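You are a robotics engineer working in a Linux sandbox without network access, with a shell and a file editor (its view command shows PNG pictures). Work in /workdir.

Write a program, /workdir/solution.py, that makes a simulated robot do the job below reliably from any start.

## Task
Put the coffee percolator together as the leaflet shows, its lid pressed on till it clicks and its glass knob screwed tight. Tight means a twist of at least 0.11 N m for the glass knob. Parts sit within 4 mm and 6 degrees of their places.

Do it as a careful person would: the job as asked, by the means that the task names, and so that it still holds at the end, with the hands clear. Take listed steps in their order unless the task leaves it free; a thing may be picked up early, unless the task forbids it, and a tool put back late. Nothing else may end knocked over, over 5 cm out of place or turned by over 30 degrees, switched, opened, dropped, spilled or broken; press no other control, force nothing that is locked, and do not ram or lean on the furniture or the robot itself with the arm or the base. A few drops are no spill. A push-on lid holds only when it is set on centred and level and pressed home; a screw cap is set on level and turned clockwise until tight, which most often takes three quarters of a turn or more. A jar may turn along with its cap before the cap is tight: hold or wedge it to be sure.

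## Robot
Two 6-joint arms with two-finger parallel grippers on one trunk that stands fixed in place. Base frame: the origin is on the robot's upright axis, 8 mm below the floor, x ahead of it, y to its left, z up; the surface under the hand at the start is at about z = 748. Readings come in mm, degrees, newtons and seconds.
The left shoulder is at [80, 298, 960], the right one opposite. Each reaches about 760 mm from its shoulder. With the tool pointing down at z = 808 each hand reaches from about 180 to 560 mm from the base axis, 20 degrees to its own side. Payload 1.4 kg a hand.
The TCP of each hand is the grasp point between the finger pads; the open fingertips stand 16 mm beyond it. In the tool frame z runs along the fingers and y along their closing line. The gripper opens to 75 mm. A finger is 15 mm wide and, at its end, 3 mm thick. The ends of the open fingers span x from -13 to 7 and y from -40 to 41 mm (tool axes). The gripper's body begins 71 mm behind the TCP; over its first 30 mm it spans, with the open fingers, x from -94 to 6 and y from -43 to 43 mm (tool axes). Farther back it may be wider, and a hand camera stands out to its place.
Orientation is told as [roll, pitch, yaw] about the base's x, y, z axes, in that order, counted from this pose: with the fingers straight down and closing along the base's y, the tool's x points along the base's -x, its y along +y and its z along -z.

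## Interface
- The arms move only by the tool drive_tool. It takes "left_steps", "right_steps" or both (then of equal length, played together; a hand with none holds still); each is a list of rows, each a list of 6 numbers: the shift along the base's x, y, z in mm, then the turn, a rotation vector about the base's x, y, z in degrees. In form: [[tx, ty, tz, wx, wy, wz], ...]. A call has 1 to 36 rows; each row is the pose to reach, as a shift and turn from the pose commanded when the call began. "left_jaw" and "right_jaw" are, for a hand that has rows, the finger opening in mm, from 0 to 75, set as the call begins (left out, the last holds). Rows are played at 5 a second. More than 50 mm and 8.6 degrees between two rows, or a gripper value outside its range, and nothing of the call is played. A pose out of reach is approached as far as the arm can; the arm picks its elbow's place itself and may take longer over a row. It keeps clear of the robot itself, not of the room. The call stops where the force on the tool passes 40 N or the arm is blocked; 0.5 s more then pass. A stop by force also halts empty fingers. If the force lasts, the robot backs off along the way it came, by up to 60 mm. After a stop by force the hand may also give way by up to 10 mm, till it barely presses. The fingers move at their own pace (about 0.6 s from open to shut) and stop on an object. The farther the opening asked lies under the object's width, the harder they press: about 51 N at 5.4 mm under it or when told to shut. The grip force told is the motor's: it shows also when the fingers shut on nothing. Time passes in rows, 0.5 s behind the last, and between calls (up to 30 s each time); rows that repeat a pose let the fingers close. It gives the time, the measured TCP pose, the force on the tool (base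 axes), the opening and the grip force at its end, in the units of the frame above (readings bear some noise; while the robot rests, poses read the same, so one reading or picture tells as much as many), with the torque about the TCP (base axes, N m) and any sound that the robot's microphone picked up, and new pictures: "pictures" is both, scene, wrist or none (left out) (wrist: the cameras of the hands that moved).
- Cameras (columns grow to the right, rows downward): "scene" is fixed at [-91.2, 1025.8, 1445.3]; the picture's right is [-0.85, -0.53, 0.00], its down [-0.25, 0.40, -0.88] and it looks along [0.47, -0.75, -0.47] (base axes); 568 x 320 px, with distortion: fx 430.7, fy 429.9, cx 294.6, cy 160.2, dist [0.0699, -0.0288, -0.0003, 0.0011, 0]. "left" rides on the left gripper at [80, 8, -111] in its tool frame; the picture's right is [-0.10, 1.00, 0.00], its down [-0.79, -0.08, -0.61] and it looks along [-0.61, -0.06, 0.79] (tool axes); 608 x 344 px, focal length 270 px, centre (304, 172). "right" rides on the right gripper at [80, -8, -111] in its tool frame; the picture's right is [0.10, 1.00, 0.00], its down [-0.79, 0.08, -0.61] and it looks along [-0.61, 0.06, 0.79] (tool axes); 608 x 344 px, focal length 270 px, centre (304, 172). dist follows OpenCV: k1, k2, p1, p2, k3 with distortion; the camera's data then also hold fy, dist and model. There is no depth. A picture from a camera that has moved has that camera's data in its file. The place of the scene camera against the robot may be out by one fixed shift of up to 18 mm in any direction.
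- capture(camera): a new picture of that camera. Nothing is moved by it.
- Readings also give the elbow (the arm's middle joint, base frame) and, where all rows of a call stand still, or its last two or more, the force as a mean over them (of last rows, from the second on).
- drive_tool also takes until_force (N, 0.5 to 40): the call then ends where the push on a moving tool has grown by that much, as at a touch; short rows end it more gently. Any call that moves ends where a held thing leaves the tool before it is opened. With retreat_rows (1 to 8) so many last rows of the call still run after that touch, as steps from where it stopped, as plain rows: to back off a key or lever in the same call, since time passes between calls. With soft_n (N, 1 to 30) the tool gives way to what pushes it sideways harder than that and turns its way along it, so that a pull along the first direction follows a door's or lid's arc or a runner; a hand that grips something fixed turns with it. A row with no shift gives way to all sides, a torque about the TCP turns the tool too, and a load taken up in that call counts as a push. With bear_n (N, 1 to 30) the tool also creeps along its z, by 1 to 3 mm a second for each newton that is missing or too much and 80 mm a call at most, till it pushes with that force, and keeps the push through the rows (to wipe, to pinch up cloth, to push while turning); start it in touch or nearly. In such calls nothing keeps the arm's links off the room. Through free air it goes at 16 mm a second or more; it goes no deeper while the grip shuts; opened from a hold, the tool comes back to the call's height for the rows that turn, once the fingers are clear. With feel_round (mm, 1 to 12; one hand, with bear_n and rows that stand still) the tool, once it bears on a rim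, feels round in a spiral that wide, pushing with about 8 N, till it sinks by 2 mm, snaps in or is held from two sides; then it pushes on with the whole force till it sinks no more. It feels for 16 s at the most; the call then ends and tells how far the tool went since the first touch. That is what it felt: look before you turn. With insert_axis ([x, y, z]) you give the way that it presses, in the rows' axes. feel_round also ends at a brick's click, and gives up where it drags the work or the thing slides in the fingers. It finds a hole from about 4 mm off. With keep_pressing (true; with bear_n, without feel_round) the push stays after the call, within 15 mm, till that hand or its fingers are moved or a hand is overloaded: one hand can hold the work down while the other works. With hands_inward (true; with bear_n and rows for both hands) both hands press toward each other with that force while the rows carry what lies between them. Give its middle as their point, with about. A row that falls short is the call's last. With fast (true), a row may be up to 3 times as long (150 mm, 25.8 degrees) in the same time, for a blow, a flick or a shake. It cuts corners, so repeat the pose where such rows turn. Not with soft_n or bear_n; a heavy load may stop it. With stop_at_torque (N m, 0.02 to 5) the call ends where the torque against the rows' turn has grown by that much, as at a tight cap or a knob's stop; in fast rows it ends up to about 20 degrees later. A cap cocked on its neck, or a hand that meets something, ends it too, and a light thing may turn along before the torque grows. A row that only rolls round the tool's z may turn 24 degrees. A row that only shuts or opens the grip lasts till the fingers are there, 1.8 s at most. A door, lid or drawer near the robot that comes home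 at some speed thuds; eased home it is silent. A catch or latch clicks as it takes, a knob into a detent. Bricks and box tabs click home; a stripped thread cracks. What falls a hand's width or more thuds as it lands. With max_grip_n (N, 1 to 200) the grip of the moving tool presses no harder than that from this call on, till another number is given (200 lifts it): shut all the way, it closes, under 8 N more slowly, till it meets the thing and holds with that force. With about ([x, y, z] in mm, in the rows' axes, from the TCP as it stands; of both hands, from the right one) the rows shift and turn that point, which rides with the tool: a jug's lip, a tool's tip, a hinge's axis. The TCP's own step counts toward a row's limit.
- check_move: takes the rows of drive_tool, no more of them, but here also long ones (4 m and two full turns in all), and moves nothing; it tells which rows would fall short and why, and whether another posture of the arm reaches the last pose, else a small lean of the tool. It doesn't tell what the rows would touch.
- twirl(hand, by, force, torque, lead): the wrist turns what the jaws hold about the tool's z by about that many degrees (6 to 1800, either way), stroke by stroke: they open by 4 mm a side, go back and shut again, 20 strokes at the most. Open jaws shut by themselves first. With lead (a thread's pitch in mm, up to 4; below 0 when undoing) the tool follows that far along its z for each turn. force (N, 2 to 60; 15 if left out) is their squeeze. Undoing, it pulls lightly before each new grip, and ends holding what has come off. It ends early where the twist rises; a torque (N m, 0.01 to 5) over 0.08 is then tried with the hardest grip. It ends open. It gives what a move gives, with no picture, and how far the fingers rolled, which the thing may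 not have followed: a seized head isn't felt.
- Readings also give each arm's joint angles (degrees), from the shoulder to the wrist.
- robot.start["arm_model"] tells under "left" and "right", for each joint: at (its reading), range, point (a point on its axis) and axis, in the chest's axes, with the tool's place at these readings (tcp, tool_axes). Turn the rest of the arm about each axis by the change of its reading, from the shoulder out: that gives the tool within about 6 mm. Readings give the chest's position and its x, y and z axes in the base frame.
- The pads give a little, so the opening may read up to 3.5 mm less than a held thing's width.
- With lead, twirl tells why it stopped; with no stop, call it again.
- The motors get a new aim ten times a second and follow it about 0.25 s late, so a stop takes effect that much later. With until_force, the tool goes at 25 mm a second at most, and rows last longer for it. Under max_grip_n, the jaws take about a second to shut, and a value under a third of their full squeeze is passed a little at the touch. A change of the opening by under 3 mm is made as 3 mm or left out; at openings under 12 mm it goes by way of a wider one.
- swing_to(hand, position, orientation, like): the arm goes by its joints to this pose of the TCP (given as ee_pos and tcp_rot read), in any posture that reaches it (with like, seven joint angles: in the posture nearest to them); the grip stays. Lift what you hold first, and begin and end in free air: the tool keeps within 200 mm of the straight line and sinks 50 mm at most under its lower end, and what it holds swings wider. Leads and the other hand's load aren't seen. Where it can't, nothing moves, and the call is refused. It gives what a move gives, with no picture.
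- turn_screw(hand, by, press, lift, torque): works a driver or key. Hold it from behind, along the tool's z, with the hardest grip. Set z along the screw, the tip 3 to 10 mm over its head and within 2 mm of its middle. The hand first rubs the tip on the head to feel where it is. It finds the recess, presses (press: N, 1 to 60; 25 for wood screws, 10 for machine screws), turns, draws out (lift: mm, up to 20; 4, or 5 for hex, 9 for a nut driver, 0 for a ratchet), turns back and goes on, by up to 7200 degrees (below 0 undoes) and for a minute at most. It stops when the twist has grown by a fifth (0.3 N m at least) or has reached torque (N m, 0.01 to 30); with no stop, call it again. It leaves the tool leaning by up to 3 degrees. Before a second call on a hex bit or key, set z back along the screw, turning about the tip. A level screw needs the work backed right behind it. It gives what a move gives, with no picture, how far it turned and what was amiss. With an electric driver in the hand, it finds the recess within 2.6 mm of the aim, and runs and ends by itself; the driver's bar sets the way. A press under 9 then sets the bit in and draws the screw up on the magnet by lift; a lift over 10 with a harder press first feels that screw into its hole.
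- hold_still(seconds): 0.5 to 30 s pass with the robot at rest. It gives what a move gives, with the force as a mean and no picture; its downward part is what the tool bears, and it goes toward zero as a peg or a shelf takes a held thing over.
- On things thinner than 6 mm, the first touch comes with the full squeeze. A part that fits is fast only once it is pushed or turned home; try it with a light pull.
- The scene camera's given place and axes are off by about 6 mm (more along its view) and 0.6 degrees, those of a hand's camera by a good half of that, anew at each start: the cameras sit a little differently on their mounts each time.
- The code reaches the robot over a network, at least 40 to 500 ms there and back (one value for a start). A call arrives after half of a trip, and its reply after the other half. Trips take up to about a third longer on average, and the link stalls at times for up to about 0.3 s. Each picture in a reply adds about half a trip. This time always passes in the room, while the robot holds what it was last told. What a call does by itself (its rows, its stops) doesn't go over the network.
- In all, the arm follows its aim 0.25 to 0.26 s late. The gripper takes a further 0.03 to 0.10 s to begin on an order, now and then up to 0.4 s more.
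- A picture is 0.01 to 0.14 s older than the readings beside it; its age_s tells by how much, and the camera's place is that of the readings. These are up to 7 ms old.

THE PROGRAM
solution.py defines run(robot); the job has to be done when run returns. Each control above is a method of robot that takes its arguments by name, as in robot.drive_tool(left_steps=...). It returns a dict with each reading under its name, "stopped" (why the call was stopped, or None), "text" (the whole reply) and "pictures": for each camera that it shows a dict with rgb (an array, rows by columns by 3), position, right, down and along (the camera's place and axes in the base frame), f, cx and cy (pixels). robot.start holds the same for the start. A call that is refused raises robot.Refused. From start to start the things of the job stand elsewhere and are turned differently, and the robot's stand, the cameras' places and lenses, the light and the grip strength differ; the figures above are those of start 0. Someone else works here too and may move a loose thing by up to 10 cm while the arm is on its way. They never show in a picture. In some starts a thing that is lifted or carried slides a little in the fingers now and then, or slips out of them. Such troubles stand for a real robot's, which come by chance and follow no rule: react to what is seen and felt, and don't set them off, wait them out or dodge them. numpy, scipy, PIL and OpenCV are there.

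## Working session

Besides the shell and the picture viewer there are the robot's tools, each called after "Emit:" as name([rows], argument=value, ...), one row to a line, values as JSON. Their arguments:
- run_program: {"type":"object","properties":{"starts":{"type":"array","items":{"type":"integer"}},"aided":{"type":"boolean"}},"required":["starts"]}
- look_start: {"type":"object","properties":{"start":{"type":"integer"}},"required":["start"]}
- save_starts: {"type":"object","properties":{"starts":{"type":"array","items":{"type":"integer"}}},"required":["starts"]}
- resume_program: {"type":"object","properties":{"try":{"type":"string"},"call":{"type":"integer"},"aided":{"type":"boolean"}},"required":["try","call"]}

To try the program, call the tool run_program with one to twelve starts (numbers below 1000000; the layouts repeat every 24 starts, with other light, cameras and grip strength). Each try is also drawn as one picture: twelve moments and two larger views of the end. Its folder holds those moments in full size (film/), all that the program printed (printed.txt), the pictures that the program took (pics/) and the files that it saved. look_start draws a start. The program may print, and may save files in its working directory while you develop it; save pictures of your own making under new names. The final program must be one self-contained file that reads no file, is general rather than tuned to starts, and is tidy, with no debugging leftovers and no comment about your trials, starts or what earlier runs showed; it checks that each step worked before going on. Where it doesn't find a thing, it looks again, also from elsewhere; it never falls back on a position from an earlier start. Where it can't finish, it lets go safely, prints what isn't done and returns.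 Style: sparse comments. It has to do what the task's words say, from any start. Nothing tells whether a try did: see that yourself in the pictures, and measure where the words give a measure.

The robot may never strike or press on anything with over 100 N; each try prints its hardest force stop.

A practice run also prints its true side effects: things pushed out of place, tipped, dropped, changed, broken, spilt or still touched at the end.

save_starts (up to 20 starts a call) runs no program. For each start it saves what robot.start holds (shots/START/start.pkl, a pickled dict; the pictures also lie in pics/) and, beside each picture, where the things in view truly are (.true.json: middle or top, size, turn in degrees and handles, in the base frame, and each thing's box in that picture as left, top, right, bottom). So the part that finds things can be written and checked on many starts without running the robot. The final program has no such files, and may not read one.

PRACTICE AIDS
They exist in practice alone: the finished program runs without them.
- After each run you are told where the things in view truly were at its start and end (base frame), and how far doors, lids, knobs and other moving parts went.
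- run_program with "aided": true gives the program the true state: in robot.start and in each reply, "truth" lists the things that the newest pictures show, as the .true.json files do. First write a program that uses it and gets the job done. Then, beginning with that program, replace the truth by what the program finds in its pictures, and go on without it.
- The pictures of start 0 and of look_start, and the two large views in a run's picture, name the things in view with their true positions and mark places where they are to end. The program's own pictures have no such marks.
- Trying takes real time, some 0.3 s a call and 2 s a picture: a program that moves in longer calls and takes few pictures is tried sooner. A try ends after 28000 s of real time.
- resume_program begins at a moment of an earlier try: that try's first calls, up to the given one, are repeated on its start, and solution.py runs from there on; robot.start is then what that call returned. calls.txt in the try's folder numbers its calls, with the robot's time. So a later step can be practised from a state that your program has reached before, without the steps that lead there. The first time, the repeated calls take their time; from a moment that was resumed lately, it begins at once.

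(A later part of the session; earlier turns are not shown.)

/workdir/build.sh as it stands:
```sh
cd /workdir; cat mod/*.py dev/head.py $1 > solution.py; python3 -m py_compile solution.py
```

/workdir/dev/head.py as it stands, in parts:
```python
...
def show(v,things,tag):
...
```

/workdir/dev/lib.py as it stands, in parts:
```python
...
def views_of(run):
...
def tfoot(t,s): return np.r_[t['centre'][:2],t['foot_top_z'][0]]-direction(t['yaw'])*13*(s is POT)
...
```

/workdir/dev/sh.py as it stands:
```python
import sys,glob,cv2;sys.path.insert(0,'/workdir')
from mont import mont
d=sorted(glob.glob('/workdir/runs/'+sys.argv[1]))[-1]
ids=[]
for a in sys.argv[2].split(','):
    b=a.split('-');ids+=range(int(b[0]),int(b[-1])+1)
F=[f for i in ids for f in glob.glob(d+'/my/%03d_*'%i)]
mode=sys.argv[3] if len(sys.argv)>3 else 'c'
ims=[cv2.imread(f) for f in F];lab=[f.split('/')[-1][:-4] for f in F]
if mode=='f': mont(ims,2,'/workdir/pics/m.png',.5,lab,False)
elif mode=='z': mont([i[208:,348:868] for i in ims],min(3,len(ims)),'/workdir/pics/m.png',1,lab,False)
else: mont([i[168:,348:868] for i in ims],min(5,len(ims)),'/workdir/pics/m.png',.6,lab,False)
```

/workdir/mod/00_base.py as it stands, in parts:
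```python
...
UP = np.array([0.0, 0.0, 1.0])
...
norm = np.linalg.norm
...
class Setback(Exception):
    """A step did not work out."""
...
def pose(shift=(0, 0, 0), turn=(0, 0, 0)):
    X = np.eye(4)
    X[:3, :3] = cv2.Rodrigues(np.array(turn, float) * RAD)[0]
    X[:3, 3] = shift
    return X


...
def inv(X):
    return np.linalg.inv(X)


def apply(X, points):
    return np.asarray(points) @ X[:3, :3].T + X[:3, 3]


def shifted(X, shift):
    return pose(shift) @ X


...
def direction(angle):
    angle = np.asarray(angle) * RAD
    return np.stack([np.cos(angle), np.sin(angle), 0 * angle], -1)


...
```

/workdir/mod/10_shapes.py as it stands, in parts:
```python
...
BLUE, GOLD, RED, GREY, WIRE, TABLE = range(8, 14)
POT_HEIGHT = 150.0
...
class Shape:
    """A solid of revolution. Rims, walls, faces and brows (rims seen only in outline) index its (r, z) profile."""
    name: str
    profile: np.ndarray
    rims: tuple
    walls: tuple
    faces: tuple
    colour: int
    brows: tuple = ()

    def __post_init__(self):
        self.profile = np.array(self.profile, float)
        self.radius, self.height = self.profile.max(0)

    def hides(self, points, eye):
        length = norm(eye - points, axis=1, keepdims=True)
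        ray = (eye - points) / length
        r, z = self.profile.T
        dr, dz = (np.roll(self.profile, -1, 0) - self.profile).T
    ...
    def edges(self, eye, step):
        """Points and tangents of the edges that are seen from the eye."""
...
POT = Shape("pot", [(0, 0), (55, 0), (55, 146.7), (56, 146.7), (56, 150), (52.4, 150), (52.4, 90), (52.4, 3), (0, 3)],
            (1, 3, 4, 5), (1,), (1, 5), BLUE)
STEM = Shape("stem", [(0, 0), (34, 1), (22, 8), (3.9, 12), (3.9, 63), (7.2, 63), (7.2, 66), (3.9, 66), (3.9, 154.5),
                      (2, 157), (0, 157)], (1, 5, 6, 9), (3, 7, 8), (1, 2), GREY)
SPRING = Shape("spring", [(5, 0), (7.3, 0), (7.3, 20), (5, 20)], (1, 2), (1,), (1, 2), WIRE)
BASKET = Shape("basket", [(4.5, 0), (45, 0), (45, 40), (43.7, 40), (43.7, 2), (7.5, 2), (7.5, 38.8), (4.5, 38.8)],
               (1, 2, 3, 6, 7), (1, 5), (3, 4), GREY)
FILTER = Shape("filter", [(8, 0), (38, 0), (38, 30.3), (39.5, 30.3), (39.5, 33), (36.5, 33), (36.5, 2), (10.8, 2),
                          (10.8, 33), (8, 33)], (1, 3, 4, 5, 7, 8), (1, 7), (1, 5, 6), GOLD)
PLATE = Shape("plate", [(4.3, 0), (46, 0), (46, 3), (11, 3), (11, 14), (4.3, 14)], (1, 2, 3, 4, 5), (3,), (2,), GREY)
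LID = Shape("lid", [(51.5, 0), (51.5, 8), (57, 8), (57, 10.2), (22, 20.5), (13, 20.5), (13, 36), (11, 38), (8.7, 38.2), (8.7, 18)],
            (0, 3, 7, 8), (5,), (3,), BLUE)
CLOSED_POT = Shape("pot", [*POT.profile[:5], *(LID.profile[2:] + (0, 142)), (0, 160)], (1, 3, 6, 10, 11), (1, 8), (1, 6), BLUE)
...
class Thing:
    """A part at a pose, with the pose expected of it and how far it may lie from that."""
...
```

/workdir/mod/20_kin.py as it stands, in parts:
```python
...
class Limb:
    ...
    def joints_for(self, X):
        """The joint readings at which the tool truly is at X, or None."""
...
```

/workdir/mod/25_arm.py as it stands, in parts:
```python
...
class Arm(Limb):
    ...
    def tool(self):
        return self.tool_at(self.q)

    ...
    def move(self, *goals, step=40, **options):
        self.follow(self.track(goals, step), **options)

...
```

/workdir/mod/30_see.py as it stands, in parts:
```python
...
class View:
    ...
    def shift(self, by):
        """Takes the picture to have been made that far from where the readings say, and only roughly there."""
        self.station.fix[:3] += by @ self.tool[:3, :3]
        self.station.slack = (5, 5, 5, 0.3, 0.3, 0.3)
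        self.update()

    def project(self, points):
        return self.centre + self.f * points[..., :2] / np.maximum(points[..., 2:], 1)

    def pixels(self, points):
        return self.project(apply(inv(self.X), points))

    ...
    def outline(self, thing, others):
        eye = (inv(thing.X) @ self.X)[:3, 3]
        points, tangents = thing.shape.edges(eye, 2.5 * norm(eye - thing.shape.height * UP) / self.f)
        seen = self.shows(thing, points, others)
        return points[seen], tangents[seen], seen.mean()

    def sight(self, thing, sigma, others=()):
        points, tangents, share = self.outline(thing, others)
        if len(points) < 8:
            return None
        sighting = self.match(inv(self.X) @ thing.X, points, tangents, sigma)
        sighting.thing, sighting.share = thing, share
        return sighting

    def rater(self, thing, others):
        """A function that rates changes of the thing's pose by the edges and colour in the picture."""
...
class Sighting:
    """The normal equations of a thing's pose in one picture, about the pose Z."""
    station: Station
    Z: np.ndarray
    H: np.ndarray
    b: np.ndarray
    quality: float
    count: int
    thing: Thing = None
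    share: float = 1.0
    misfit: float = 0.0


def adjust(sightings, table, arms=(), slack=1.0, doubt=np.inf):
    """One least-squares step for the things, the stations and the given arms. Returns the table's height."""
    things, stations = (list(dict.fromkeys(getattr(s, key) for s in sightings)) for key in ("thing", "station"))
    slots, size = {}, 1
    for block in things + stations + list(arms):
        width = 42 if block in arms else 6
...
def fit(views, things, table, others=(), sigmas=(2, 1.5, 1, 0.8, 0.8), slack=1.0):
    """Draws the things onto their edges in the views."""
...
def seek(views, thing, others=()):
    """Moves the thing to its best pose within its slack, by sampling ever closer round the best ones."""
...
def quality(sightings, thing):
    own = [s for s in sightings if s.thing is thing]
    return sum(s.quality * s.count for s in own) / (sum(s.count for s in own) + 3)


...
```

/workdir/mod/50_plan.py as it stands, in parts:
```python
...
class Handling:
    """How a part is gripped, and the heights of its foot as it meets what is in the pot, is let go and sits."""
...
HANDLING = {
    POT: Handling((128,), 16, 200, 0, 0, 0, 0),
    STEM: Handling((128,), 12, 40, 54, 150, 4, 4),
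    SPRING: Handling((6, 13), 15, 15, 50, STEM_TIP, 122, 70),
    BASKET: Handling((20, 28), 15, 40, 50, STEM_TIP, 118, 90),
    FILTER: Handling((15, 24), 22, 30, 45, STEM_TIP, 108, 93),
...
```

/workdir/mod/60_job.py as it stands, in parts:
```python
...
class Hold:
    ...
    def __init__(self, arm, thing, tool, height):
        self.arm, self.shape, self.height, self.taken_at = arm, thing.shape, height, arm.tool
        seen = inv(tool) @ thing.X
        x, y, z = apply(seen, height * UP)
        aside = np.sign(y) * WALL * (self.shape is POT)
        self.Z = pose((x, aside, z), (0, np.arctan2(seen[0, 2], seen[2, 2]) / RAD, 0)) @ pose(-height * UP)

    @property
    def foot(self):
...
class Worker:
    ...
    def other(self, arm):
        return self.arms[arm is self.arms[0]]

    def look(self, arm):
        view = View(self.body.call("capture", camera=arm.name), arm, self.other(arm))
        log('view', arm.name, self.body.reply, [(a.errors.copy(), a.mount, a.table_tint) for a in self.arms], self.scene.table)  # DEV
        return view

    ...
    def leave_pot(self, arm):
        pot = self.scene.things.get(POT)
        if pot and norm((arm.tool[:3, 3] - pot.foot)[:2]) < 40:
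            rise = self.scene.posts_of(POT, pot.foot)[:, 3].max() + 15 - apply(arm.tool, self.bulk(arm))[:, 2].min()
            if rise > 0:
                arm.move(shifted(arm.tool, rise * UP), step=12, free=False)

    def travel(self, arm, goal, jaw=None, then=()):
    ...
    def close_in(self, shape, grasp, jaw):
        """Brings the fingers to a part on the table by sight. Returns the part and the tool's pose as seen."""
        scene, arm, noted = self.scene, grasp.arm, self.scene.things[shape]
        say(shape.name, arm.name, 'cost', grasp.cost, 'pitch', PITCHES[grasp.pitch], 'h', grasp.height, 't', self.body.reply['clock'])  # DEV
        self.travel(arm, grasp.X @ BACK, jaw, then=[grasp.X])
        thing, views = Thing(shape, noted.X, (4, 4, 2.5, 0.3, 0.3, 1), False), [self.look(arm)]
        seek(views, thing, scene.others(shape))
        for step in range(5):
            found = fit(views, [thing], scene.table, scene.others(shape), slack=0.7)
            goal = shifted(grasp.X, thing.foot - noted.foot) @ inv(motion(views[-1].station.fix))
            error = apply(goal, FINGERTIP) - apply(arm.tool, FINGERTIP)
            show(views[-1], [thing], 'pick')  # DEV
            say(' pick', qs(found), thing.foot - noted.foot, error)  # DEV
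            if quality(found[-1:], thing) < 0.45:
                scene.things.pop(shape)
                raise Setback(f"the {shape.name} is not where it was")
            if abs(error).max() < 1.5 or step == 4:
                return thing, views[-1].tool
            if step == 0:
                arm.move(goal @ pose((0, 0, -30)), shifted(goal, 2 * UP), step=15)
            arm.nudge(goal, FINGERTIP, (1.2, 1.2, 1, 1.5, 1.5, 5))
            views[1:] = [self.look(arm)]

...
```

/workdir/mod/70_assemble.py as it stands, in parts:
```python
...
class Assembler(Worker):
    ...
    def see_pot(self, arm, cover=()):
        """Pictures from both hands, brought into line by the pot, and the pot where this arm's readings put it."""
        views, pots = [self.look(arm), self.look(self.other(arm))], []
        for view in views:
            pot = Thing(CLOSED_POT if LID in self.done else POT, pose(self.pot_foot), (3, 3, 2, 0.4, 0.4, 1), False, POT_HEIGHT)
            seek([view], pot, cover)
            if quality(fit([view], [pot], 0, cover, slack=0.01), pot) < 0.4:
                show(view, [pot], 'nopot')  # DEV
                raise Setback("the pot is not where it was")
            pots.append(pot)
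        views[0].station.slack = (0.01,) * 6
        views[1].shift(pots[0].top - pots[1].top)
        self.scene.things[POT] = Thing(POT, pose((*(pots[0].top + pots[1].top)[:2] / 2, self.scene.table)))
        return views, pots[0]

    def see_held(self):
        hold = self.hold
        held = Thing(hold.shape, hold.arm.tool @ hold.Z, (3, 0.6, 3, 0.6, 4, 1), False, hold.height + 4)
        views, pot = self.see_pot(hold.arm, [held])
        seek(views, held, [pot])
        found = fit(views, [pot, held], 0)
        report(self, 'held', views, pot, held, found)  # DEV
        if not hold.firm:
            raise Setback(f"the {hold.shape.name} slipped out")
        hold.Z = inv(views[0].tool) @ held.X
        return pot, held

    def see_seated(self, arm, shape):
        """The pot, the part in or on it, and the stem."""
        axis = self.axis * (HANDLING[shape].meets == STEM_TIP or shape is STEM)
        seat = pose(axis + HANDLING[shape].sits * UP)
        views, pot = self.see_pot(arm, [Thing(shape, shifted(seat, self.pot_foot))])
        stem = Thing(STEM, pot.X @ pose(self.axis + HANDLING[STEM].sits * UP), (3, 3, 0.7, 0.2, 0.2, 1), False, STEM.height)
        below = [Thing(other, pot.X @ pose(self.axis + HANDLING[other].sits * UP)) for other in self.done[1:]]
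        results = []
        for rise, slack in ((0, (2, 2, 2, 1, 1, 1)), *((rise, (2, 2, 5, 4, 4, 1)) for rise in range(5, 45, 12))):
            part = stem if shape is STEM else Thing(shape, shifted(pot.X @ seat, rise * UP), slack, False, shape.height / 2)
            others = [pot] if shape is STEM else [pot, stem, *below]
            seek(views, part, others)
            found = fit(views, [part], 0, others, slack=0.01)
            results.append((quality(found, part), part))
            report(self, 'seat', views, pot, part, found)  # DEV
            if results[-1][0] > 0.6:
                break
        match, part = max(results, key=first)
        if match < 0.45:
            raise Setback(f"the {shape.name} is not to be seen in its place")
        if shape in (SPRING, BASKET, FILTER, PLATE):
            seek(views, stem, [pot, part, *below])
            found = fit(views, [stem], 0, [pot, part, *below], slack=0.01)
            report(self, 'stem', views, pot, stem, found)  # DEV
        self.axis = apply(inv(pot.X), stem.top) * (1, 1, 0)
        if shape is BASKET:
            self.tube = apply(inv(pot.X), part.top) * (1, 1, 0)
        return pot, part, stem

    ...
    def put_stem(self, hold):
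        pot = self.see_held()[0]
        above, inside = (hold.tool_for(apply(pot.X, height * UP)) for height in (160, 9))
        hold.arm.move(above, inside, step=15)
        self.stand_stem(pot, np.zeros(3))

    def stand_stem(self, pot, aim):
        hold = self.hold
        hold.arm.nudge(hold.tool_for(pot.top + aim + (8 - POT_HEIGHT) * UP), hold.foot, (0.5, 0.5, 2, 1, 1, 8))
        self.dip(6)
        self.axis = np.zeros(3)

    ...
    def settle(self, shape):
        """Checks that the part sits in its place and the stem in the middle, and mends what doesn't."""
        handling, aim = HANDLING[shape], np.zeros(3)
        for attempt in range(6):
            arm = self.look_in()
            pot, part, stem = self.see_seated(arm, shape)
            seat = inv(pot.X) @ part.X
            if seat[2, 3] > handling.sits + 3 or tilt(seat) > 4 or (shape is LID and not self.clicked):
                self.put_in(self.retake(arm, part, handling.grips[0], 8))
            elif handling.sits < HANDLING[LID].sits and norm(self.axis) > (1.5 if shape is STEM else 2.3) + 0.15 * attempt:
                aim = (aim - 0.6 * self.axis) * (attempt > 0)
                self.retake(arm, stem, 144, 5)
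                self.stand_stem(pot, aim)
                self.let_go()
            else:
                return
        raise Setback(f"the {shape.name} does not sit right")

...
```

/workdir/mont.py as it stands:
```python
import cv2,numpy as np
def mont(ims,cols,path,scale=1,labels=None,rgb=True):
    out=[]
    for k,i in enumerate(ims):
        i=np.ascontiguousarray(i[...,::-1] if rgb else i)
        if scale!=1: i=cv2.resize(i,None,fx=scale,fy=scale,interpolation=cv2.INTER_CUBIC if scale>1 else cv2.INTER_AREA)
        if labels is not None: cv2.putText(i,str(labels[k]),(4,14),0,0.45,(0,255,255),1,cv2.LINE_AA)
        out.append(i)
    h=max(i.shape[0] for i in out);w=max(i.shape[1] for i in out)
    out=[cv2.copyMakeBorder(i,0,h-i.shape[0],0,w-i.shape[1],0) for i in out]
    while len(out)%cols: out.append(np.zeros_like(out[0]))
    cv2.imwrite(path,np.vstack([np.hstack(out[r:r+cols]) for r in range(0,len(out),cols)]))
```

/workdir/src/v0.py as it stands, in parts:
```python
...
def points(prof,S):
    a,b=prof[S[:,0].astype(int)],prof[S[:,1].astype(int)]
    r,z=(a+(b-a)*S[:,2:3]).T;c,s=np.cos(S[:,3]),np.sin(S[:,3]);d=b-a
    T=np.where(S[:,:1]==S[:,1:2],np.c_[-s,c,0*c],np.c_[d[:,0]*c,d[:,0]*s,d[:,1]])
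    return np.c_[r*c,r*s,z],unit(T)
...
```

```bash
cd /workdir; grep -v "  find" runs/026_start8/log.txt | cut -c1-200 | head -70
```

```text
table 733.81 handle 9 ([609.0, 73.0, 810.0], [735.0, 885.0], 'yaw', 8.0, 'tilt', 0)
== ck 28 pot 42.5
rearrange? pot 183.96 0.07
pot left cost 0.07 pitch 39.0 h 128 t 42.5
#1 pick [(0.83, 407)] [-0.3  -1.25  3.14] [ 32.7  -15.13 -33.51]
#2 pick [(0.8, 406), (0.68, 365)] [ 0.73 -0.75  2.9 ] [ 1.61  0.98 -0.46]
#3 pick [(0.82, 407), (0.79, 369)] [-0.11 -0.95  2.95] [-1.36  0.51 -0.32]
 grip 4.0 52.1
 stand 9.29 [470.    40.   747.81] 9.35 2
#4 confirm [(0.84, 404)] [-1.95 -1.35  2.89] ([478.0, 43.0, 810.0], [735.0, 885.0], 'yaw', 19.0, 'tilt', 0)
== ck 44 stem 87.6
stem left cost 0.07 pitch 39.0 h 128 t 87.6
#5 pick [(0.75, 124)] [2.15 0.76 2.08] [ 37.27   0.71 -39.5 ]
#6 pick [(0.74, 124), (0.74, 157)] [1.91 1.26 2.46] [ 0.55  1.47 -0.25]
 grip 7.0 42.0
== ck 60 over pot 118.5
#7SETBACK the pot is not where it was
table 734.09 handle 18 ([478.0, 43.0, 810.0], [735.0, 885.0], 'yaw', 19.0, 'tilt', 0)
== ck 94 stem 175.8
stem left cost 0.07 pitch 39.0 h 128 t 175.8
#8 pick [(0.72, 125)] [1.82 0.04 2.75] [ 37.37   3.25 -38.  ]
#9 pick [(0.72, 125), (0.74, 157)] [1.37 0.42 3.25] [-0.94  0.76  0.57]
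 grip 7.0 43.2
== ck 105 over pot 207.6
#10SETBACK the pot is not where it was
table 734.11 handle 18 ([478.0, 43.0, 810.0], [735.0, 885.0], 'yaw', 19.0, 'tilt', 0)
== ck 139 stem 266.2
stem left cost 0.07 pitch 39.0 h 128 t 266.2
#11 pick [(0.74, 124)] [2.16 0.83 2.65] [ 36.1    3.95 -38.35]
#12 pick [(0.74, 124), (0.77, 155)] [1.46 1.55 3.27] [-1.09  1.48 -0.37]
 grip 7.0 42.4
== ck 149 over pot 297.3
#13SETBACK the pot is not where it was
table 734.12 handle 18 ([478.0, 43.0, 810.0], [735.0, 885.0], 'yaw', 19.0, 'tilt', 0)
== ck 183 stem 353.2
stem left cost 0.07 pitch 39.0 h 128 t 353.2
#14 pick [(0.74, 126)] [1.62 0.51 2.74] [ 37.47   4.   -36.52]
#15 pick [(0.74, 126), (0.75, 154)] [1.12 1.05 3.14] [-1.15  0.45 -0.47]
 grip 6.9 43.4
== ck 193 over pot 385.0
#16SETBACK the pot is not where it was
table 734.13 handle 18 ([478.0, 43.0, 810.0], [735.0, 885.0], 'yaw', 19.0, 'tilt', 0)
== ck 227 stem 442.7
stem left cost 0.07 pitch 39.0 h 128 t 442.7
#17 pick [(0.72, 124)] [2.02 0.44 2.1 ] [ 36.97   2.85 -39.52]
#18 pick [(0.72, 124), (0.74, 159)] [1.34 0.28 2.79] [-0.39 -0.57  0.97]
 grip 6.9 43.3
== ck 237 over pot 474.6
#19#20 held stem [ -4.4   2.  169.1] t0.9 [(0.86, 30), (0.82, 121), (0.78, 339), (0.75, 138)] T[ -3.4   1.3 167. ] t1 
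== ck 249 settle 490.9
#21#22 seat stem [-1.6 -0.2  4. ] t0.1 [(0.77, 121), (0.75, 30)] T[-1.4  0.3  4. ] t1 
 grip 6.4 48.2
#23#24 seat stem [-1.5  1.3  3.6] t0.1 [(0.75, 127), (0.75, 30)] T[-1.4  1.3  4. ] t1 
 grip 6.4 40.6
#25#26 seat stem [-0.1  1.7  4.1] t0.1 [(0.76, 127), (0.72, 30)] T[-0.4  2.3  4. ] t1 
== ck 287 spring 546.4
spring left cost 0.0 pitch 24.0 h 6 t 546.4
#27 pick [(0.56, 54)] [ 7.64 -0.24 -2.95] [ 30.96  -6.33 -48.85]
#28 pick [(0.58, 54), (0.68, 79)] [ 8.76 -0.36 -3.56] [ 0.9   0.03 -2.55]
#29 pick [(0.57, 54), (0.67, 81)] [ 8.63 -0.06 -3.35] [-1.5   0.67 -2.15]
#30 pick [(0.6, 54), (0.65, 79)] [ 9.91 -0.31 -4.6 ] [-0.11 -0.19 -3.63]
#31 pick [(0.61, 54), (0.69, 79)] [ 9.85 -0.55 -4.52] [-0.11 -0.59 -3.4 ]
 grip 0.0 40.1
SETBACK the fingers missed the spring
table 734.08 handle 18 ([478.0, 43.0, 810.0], [735.0, 885.0], 'yaw', 19.0, 'tilt', 0)
== ck 371 spring 660.3
spring left cost 0.0 pitch 24.0 h 6 t 660.3
#32 pick [(0.54, 54)] [ 5.85 -1.32 -1.43] [ 26.93  -4.68 -52.59]
#33 pick [(0.58, 54), (0.58, 78)] [ 8.02 -1.96 -3.32] [ 0.94 -0.37 -2.32]
#34 pick [(0.58, 54), (0.62, 81)] [ 8.28 -1.61 -3.56] [-0.24  0.55 -2.36]
```

```bash
cd /workdir && grep -v "  find" runs/026_start8/log.txt | cut -c1-200 | sed -n 71,100p; python3 dev/sh.py 026_start8 7,19,20,21,22,27,28,31 f
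```

```text
#35 pick [(0.56, 54), (0.64, 81)] [ 8.58 -1.39 -3.42] [-0.01  0.31 -2.14]
#36 pick [(0.55, 54), (0.61, 81)] [ 8.76 -1.29 -3.27] [ 0.14 -0.07 -1.85]
 grip 12.6 12.7
== ck 420 over pot 734.4
#37#38 held spri [  4.2  -5.6 179.9] t2.7 [(0.88, 276), (0.77, 36), (0.74, 391), (0.29, 14)] T[ -8.4   2.3 190. ] t0 T[-0.4  2.3  4. ] t1
#39#40 held spri [  1.1   1.2 166.7] t0.6 [(0.83, 367), (0.83, 36), (0.74, 377), (0.48, 14)] T[-12.4   9.3 176. ] t3 T[-0.4  2.3  4. ] t1
#41#42 held spri [ -2.2   3.2 153.4] t2.2 [(0.8, 376), (0.73, 36), (0.75, 370), (0.44, 11)] T[-14.4  10.3 162. ] t1 T[-0.4  2.3  4. ] t1
  ! 437 heard: thud
== ck 437 settle 753.2
#43#44 seat spri [ 0.1  1.4 69.8] t0.4 [(0.55, 36)] T[ -4.4 -35.7   2. ] t92 
#45#46 seat spri [-0.5  2.  71.3] t4.1 [(0.59, 36)] T[ -4.4 -35.7   2. ] t92 
#47#48 seat spri [-2.6  3.4 76.9] t3.7 [(0.61, 36)] T[ -4.4 -35.7   2. ] t92 
#49#50 seat spri [-1.3 -0.8 92.6] t3.1 [(0.48, 39)] T[ -4.4 -35.7   2. ] t92 
#51#52 seat spri [  3.7   2.6 113.5] t1.0 [(0.36, 29), (0.5, 22)] T[ -4.4 -35.7   2. ] t92 
#53#54 stem stem [0.5 1.1 4.2] t0.1 [(0.81, 90), (0.72, 30)] T[-0.4  1.3  4. ] t0 
 grip 7.0 17.3
== ck 449 over pot 778.0
#55#56 held spri [ -0.9   0.8 180.2] t1.5 [(0.84, 324), (0.79, 25), (0.75, 395), (0.3, 9)] T[ -3.4 -14.7   1. ] t90 T[  3.6  -2.7 108. ] t2
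#57#58 held spri [ -2.6   2.6 166. ] t1.2 [(0.81, 359), (0.59, 32), (0.76, 373), (0.46, 12)] T[ -3.4 -14.7   1. ] t90 T[ 4.6 -2.7 91. ] t0
#59#60 held spri [  1.4   0.1 165.2] t1.1 [(0.83, 326), (0.65, 31), (0.77, 374), (0.45, 13)] T[ -3.4 -14.7   1. ] t90 T[ 7.6 -4.7 91. ] t1
#61#62 held spri [  1.3   1.4 166.7] t1.9 [(0.83, 328), (0.64, 31), (0.77, 374), (0.6, 14)] T[ -3.4 -14.7   1. ] t90 T[ 7.6 -3.7 92. ] t1
#63#64 held spri [  0.3   0.7 167.5] t3.7 [(0.83, 323), (0.67, 31), (0.76, 373), (0.5, 14)] T[ -3.4 -14.7   1. ] t90 T[ 7.6 -4.7 92. ] t0
#65#66 held spri [ -4.3   4.5 174.2] t3.8 [(0.83, 318), (0.58, 35), (0.74, 368), (0.4, 18)] T[ -3.4 -14.7   1. ] t90 T[ 8.6 -4.7 89. ] t3
#67#68 held spri [ -1.4   1.3 147.3] t2.9 [(0.8, 341), (0.65, 35), (0.76, 358), (0.38, 18)] T[ -3.4 -14.7   1. ] t90 T[10.6 -6.7 57. ] t8
SETBACK a pose is out of reach
SETBACK a pose is out of reach
SETBACK a pose is out of reach
SETBACK a pose is out of reach
END ['stem'] 836.1 503
```

View /workdir/pics/m.png

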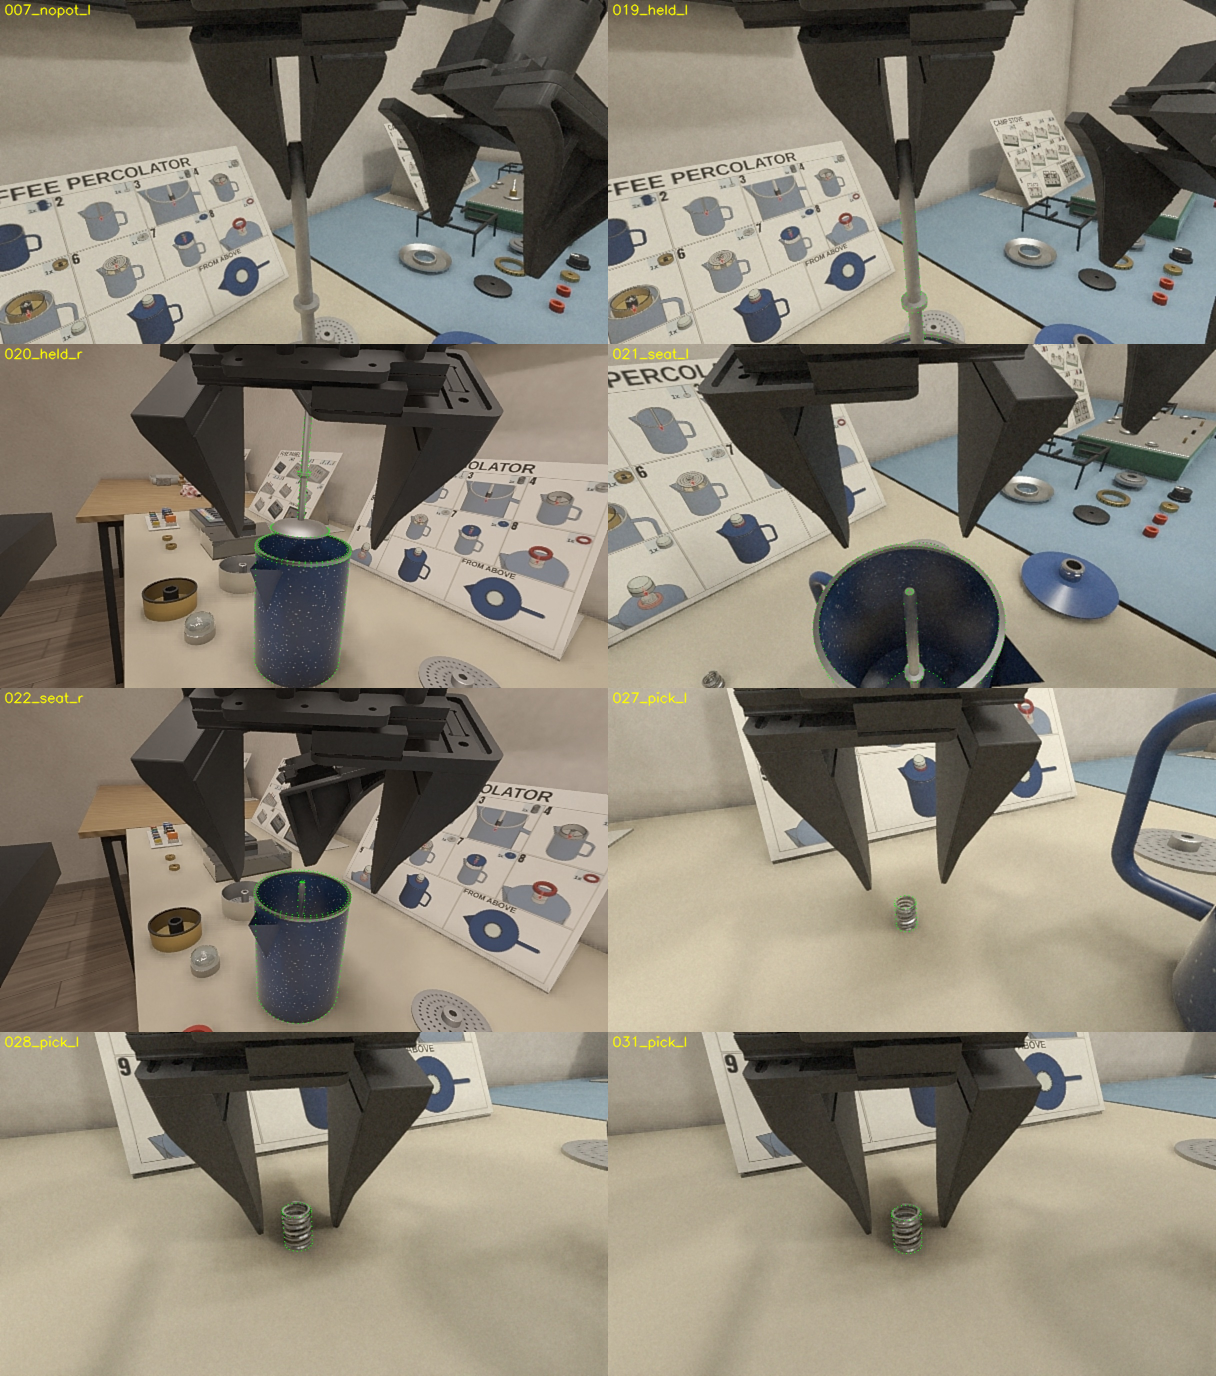

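```bash
cd /workdir && cat > dev/t1.py <<'E'
from dev.lib import *
V=views_of('026_start8')
ims=[];lab=[]
for v in V:
    if 734<v.clock<752 or 720<v.clock<726:
        if SPRING not in v.T: continue
        f=tfoot(v.T[SPRING],SPRING);uv=v.pixels(f+10*UP).round().astype(int);r=36
        c=cv2.getRectSubPix(v.rgb,(2*r,2*r),(float(uv[0])+.5,float(uv[1])+.5))[::-1,::-1]
        ims.append(c);lab.append('%s %.0f'%(v.arm.name,v.clock))
V=views_of('015_start42')
for v in V:
    if 90<v.clock<112 and SPRING in v.T:
        f=tfoot(v.T[SPRING],SPRING);uv=v.pixels(f+10*UP).round().astype(int);r=36
        c=cv2.getRectSubPix(v.rgb,(2*r,2*r),(float(uv[0])+.5,float(uv[1])+.5))[::-1,::-1]
        ims.append(c);lab.append('%s %.0f'%(v.arm.name,v.clock))
mont(ims[:12],4,'pics/m.png',4.5,lab)
E
python3 -m dev.t1
```

```text
(no output)
```

View /workdir/pics/m.png

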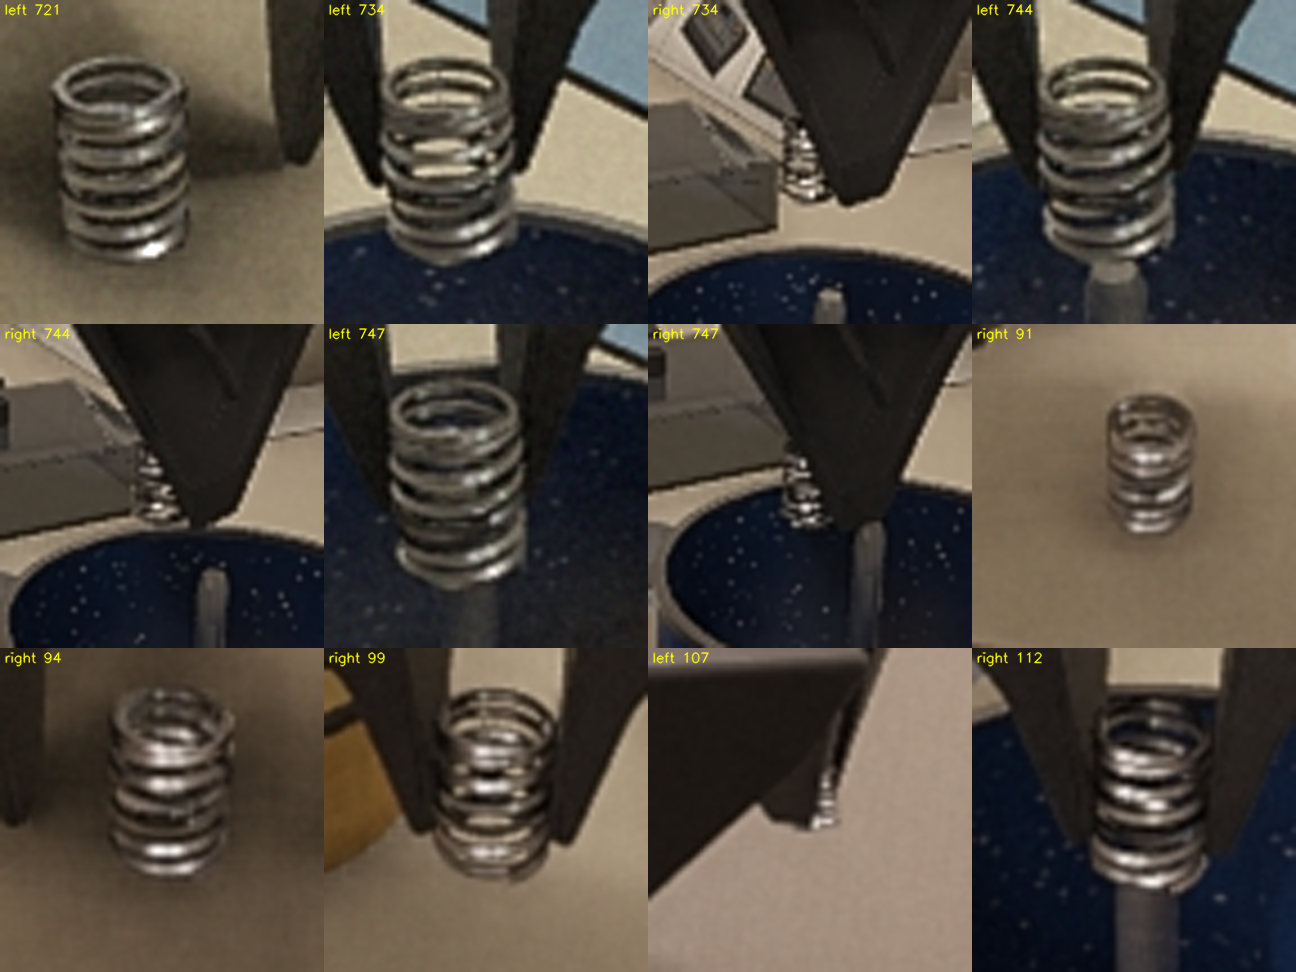

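```bash
cd /workdir && cat >> dev/lib.py <<'E'
def pot_in(v,closed=False,cover=()):
    f=tfoot(v.T[POT],POT);p=Thing(CLOSED_POT if closed else POT,pose(f),(3,3,3,.4,.4,1),False,150)
    seek([v],p,cover);S=fit([v],[p],0,cover,slack=.01)
    return p,quality(S,p),p.top-150*UP-f
def true_thing(v,s,d=0): return Thing(s,pose(np.array(v.T[s]['centre'])-s.height/2*UP+d),(.3,.3,.3,2,2,1),False,s.height/2)
E
cat > dev/t1.py <<'E'
from dev.lib import *
ims=[];lab=[]
for run,a,b in(('026_start8',734,752),('015_start42',110,122),('014_start42',0,999)):
  for v in views_of(run):
    if a<v.clock<b and SPRING in v.T and POT in v.T and norm(v.tool[:3,3]-v.T[SPRING]['centre'])<30 and v.T[SPRING]['centre'][2]>850:
        p,q,d=pot_in(v);t=true_thing(v,SPRING,d)
        c=apply(inv(v.X),apply(t.X,10*UP));uv=v.project(c);k=v.f/c[2]
        print(run,v.clock,q,d,c,v.opening,v.f)
        M=np.array([[-k/16,0,uv[0]+k*12],[0,-k/16,uv[1]+k*16]]);im=cv2.warpAffine(v.rgb,M,(384,512),flags=cv2.WARP_INVERSE_MAP|cv2.INTER_CUBIC)
        for x in range(0,384,16): cv2.line(im,(x,0),(x,14 if x%80==32 else 6),(0,255,0))
        for x in range(0,512,16): cv2.line(im,(0,x),(14 if x%80==16 else 6,x),(0,255,0))
        P,_=SPRING.edges((inv(t.X)@v.X)[:3,3],1)
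        for u in v.pixels(apply(t.X,P)): cv2.circle(im,tuple(((M[:,2]-u)*16/k).round().astype(int)),1,(0,255,0),-1)
        ims.append(im)
mont(ims[:8],4,'pics/m.png',1)
E
python3 -m dev.t1
```

```text
026_start8 734.4 0.8717444 [0.93 3.38 1.9 ] [  1.8  -10.28 126.62] 12.6 270.5
026_start8 744.2 0.8231649 [0.97 2.78 1.66] [  2.12 -10.42 127.48] 12.6 270.5
026_start8 747.1 0.80552214 [0.6  2.66 1.57] [  1.85 -10.6  126.67] 12.6 270.5
015_start42 111.5 0.8254281 [-0.36 -1.87  3.61] [  1.88 -10.92 137.18] 13.7 270.5
015_start42 116.7 0.81518537 [-0.6  -1.95  3.26] [  1.71 -10.46 137.51] 13.7 270.5
015_start42 119.0 0.8154017 [-0.72 -1.47  3.55] [  1.25 -10.86 137.32] 13.7 270.5
```

View /workdir/pics/m.png

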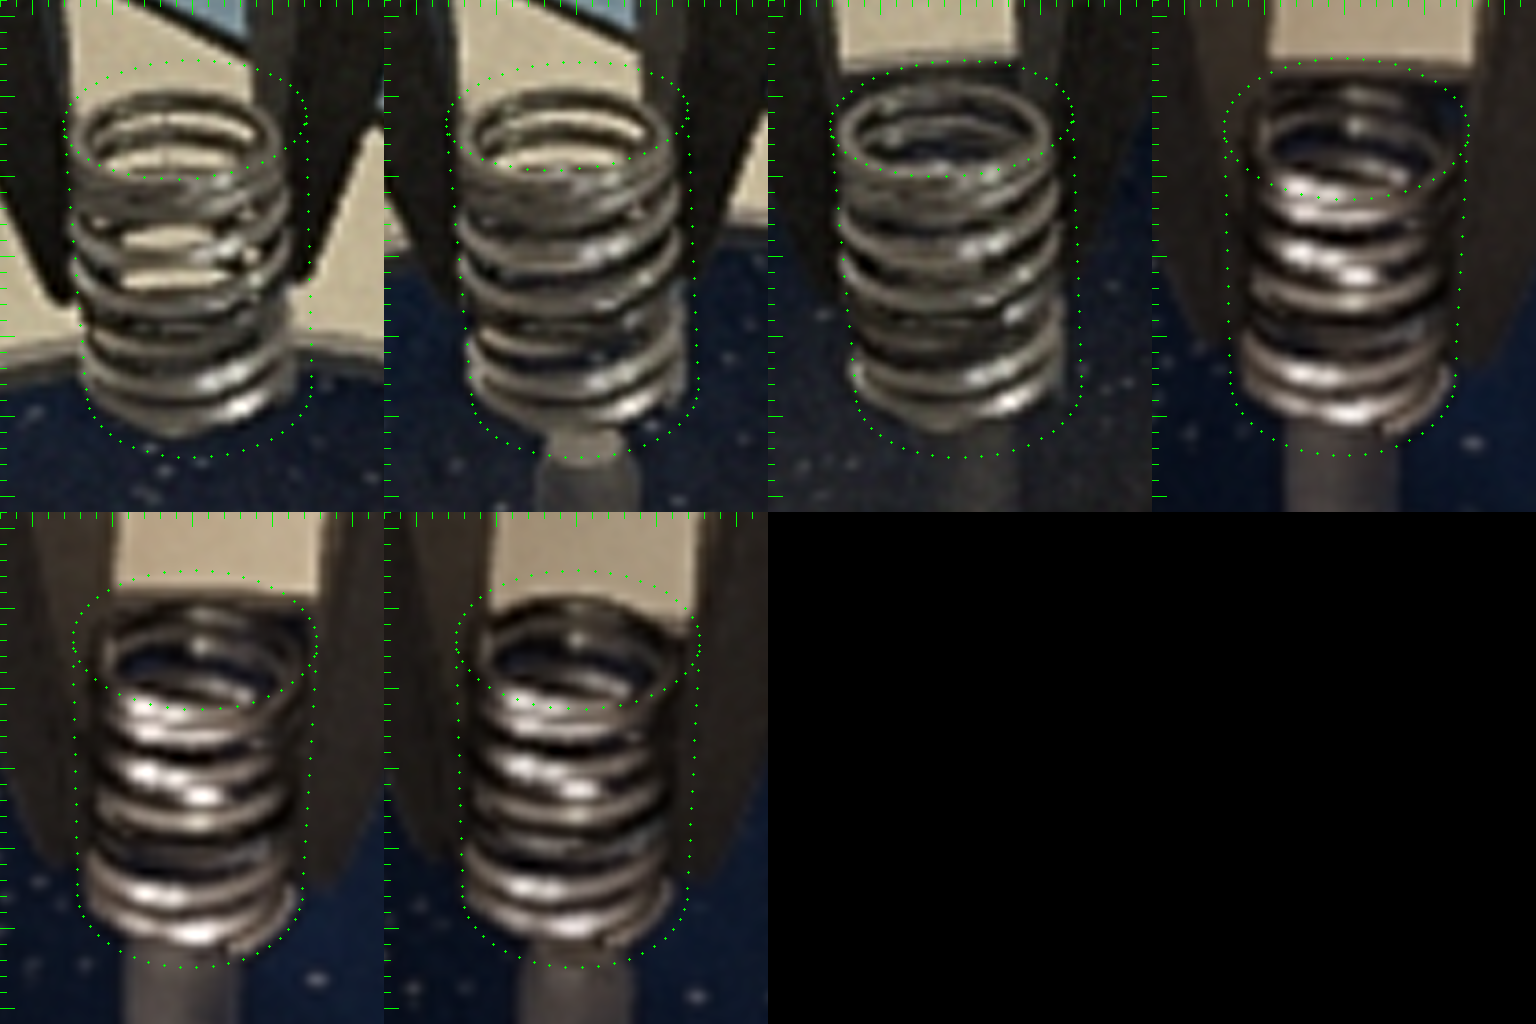

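```bash
cd /workdir && python3 - <<'E'
from dev.ed import sub
sub('10','''SPRING = Shape("spring", [(5, 0), (7.3, 0), (7.3, 20), (5, 20)], (1, 2), (1,), (1, 2), WIRE)''','''SPRING = Shape("spring", [(5.1, 1.3), (6.6, 1.3), (6.6, 18.7), (5.1, 18.7)], (1, 2), (1,), (1, 2), WIRE, rough=0.4)''')
sub('10','''    brows: tuple = ()
''','''    brows: tuple = ()
    rough: float = 0.05
''')
sub('30','''        sighting.thing, sighting.share = thing, share
''','''        sighting.thing, sighting.share = thing, share
        ray = points.mean(0) - inv(sighting.Z)[:3, 3]
        sighting.loosen(np.r_[ray, 0, 0, 0] * thing.shape.rough / norm(points.std(0)))
''')
sub('30','''    misfit: float = 0.0

''','''    misfit: float = 0.0

    def loosen(self, error):
        """Allows for an error of the pose of about this size and direction."""
        pull = self.H @ error
        self.H, self.b = self.H - np.outer(pull, pull) / (1 + pull @ error), self.b - pull * (self.b @ error) / (1 + pull @ error)

''')
sub('50',"SPRING: Handling((6, 13),","SPRING: Handling((9, 13),")
sub('60',"(4, 4, 2.5, 0.3, 0.3, 1)","(2.5, 2.5, 2.5, 0.3, 0.3, 1)")
sub('60','''@ pose(-height * UP)
''','''@ pose(-height * UP)
        self.as_taken = self.Z
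''')
sub('60','''            if rise > 0:
                arm.move(shifted(arm.tool, rise * UP), step=12, free=False)
''','''            goals = [shifted(arm.tool, by * UP) for by in np.arange(rise, 0, -8)]
            if goals := [goal for goal in goals if arm.joints_for(goal) is not None]:
                arm.move(goals[0], step=12, free=False)
''')
sub('70','''        views, pots = [self.look(arm), self.look(self.other(arm))], []
        for view in views:
            pot = Thing(CLOSED_POT if LID in self.done else POT, pose(self.pot_foot), (3, 3, 2, 0.4, 0.4, 1), False, POT_HEIGHT)
            seek([view], pot, cover)
            if quality(fit([view], [pot], 0, cover, slack=0.01), pot) < 0.4:
                show(view, [pot], 'nopot')  # DEV
                raise Setback("the pot is not where it was")
            pots.append(pot)
        views[0].station.slack = (0.01,) * 6
        views[1].shift(pots[0].top - pots[1].top)
        self.scene.things[POT] = Thing(POT, pose((*(pots[0].top + pots[1].top)[:2] / 2, self.scene.table)))
''','''        views, pots = [self.look(arm), self.look(self.other(arm))], []
        for view in views:
            pot = Thing(CLOSED_POT if LID in self.done else POT, pose(self.pot_foot), (3, 3, 2, 0.4, 0.4, 1), False, POT_HEIGHT)
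            if view.arm is not arm or len(view.outline(pot, cover)[0]) > 90:
                seek([view], pot, cover)
                if quality(fit([view], [pot], 0, cover, slack=0.01), pot) < 0.4:
                    show(view, [pot], 'nopot')  # DEV
                    raise Setback("the pot is not where it was")
                pots.append(pot)
        views[0].station.slack = (0.01,) * 6
        views[1].shift(pots[0].top - pots[-1].top)
        self.scene.things[POT] = Thing(POT, pose((*(pots[0].top + pots[-1].top)[:2] / 2, self.scene.table)))
''')
sub('70','''        views, pot = self.see_pot(hold.arm, [held])
''','''        held.expected = hold.arm.tool @ hold.as_taken
        views, pot = self.see_pot(hold.arm, [held])
''')
sub('70','''        hold.arm.move(above, inside, step=15)
        self.stand_stem(pot, np.zeros(3))
''','''        hold.arm.move(above, inside, step=15)
        self.stand_stem(self.see_pot(hold.arm)[1], np.zeros(3))
''')
sub('70','''        handling, aim = HANDLING[shape], np.zeros(3)
''','''        if shape is SPRING:  # It lies too deep to be seen, but the basket's height tells that it is there.
            shape = STEM
        handling, aim = HANDLING[shape], np.zeros(3)
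''')
sub('70',"if shape in (SPRING, BASKET, FILTER, PLATE):","if shape in (BASKET, FILTER, PLATE):")
E
sh build.sh
```

```text
(no output)
```

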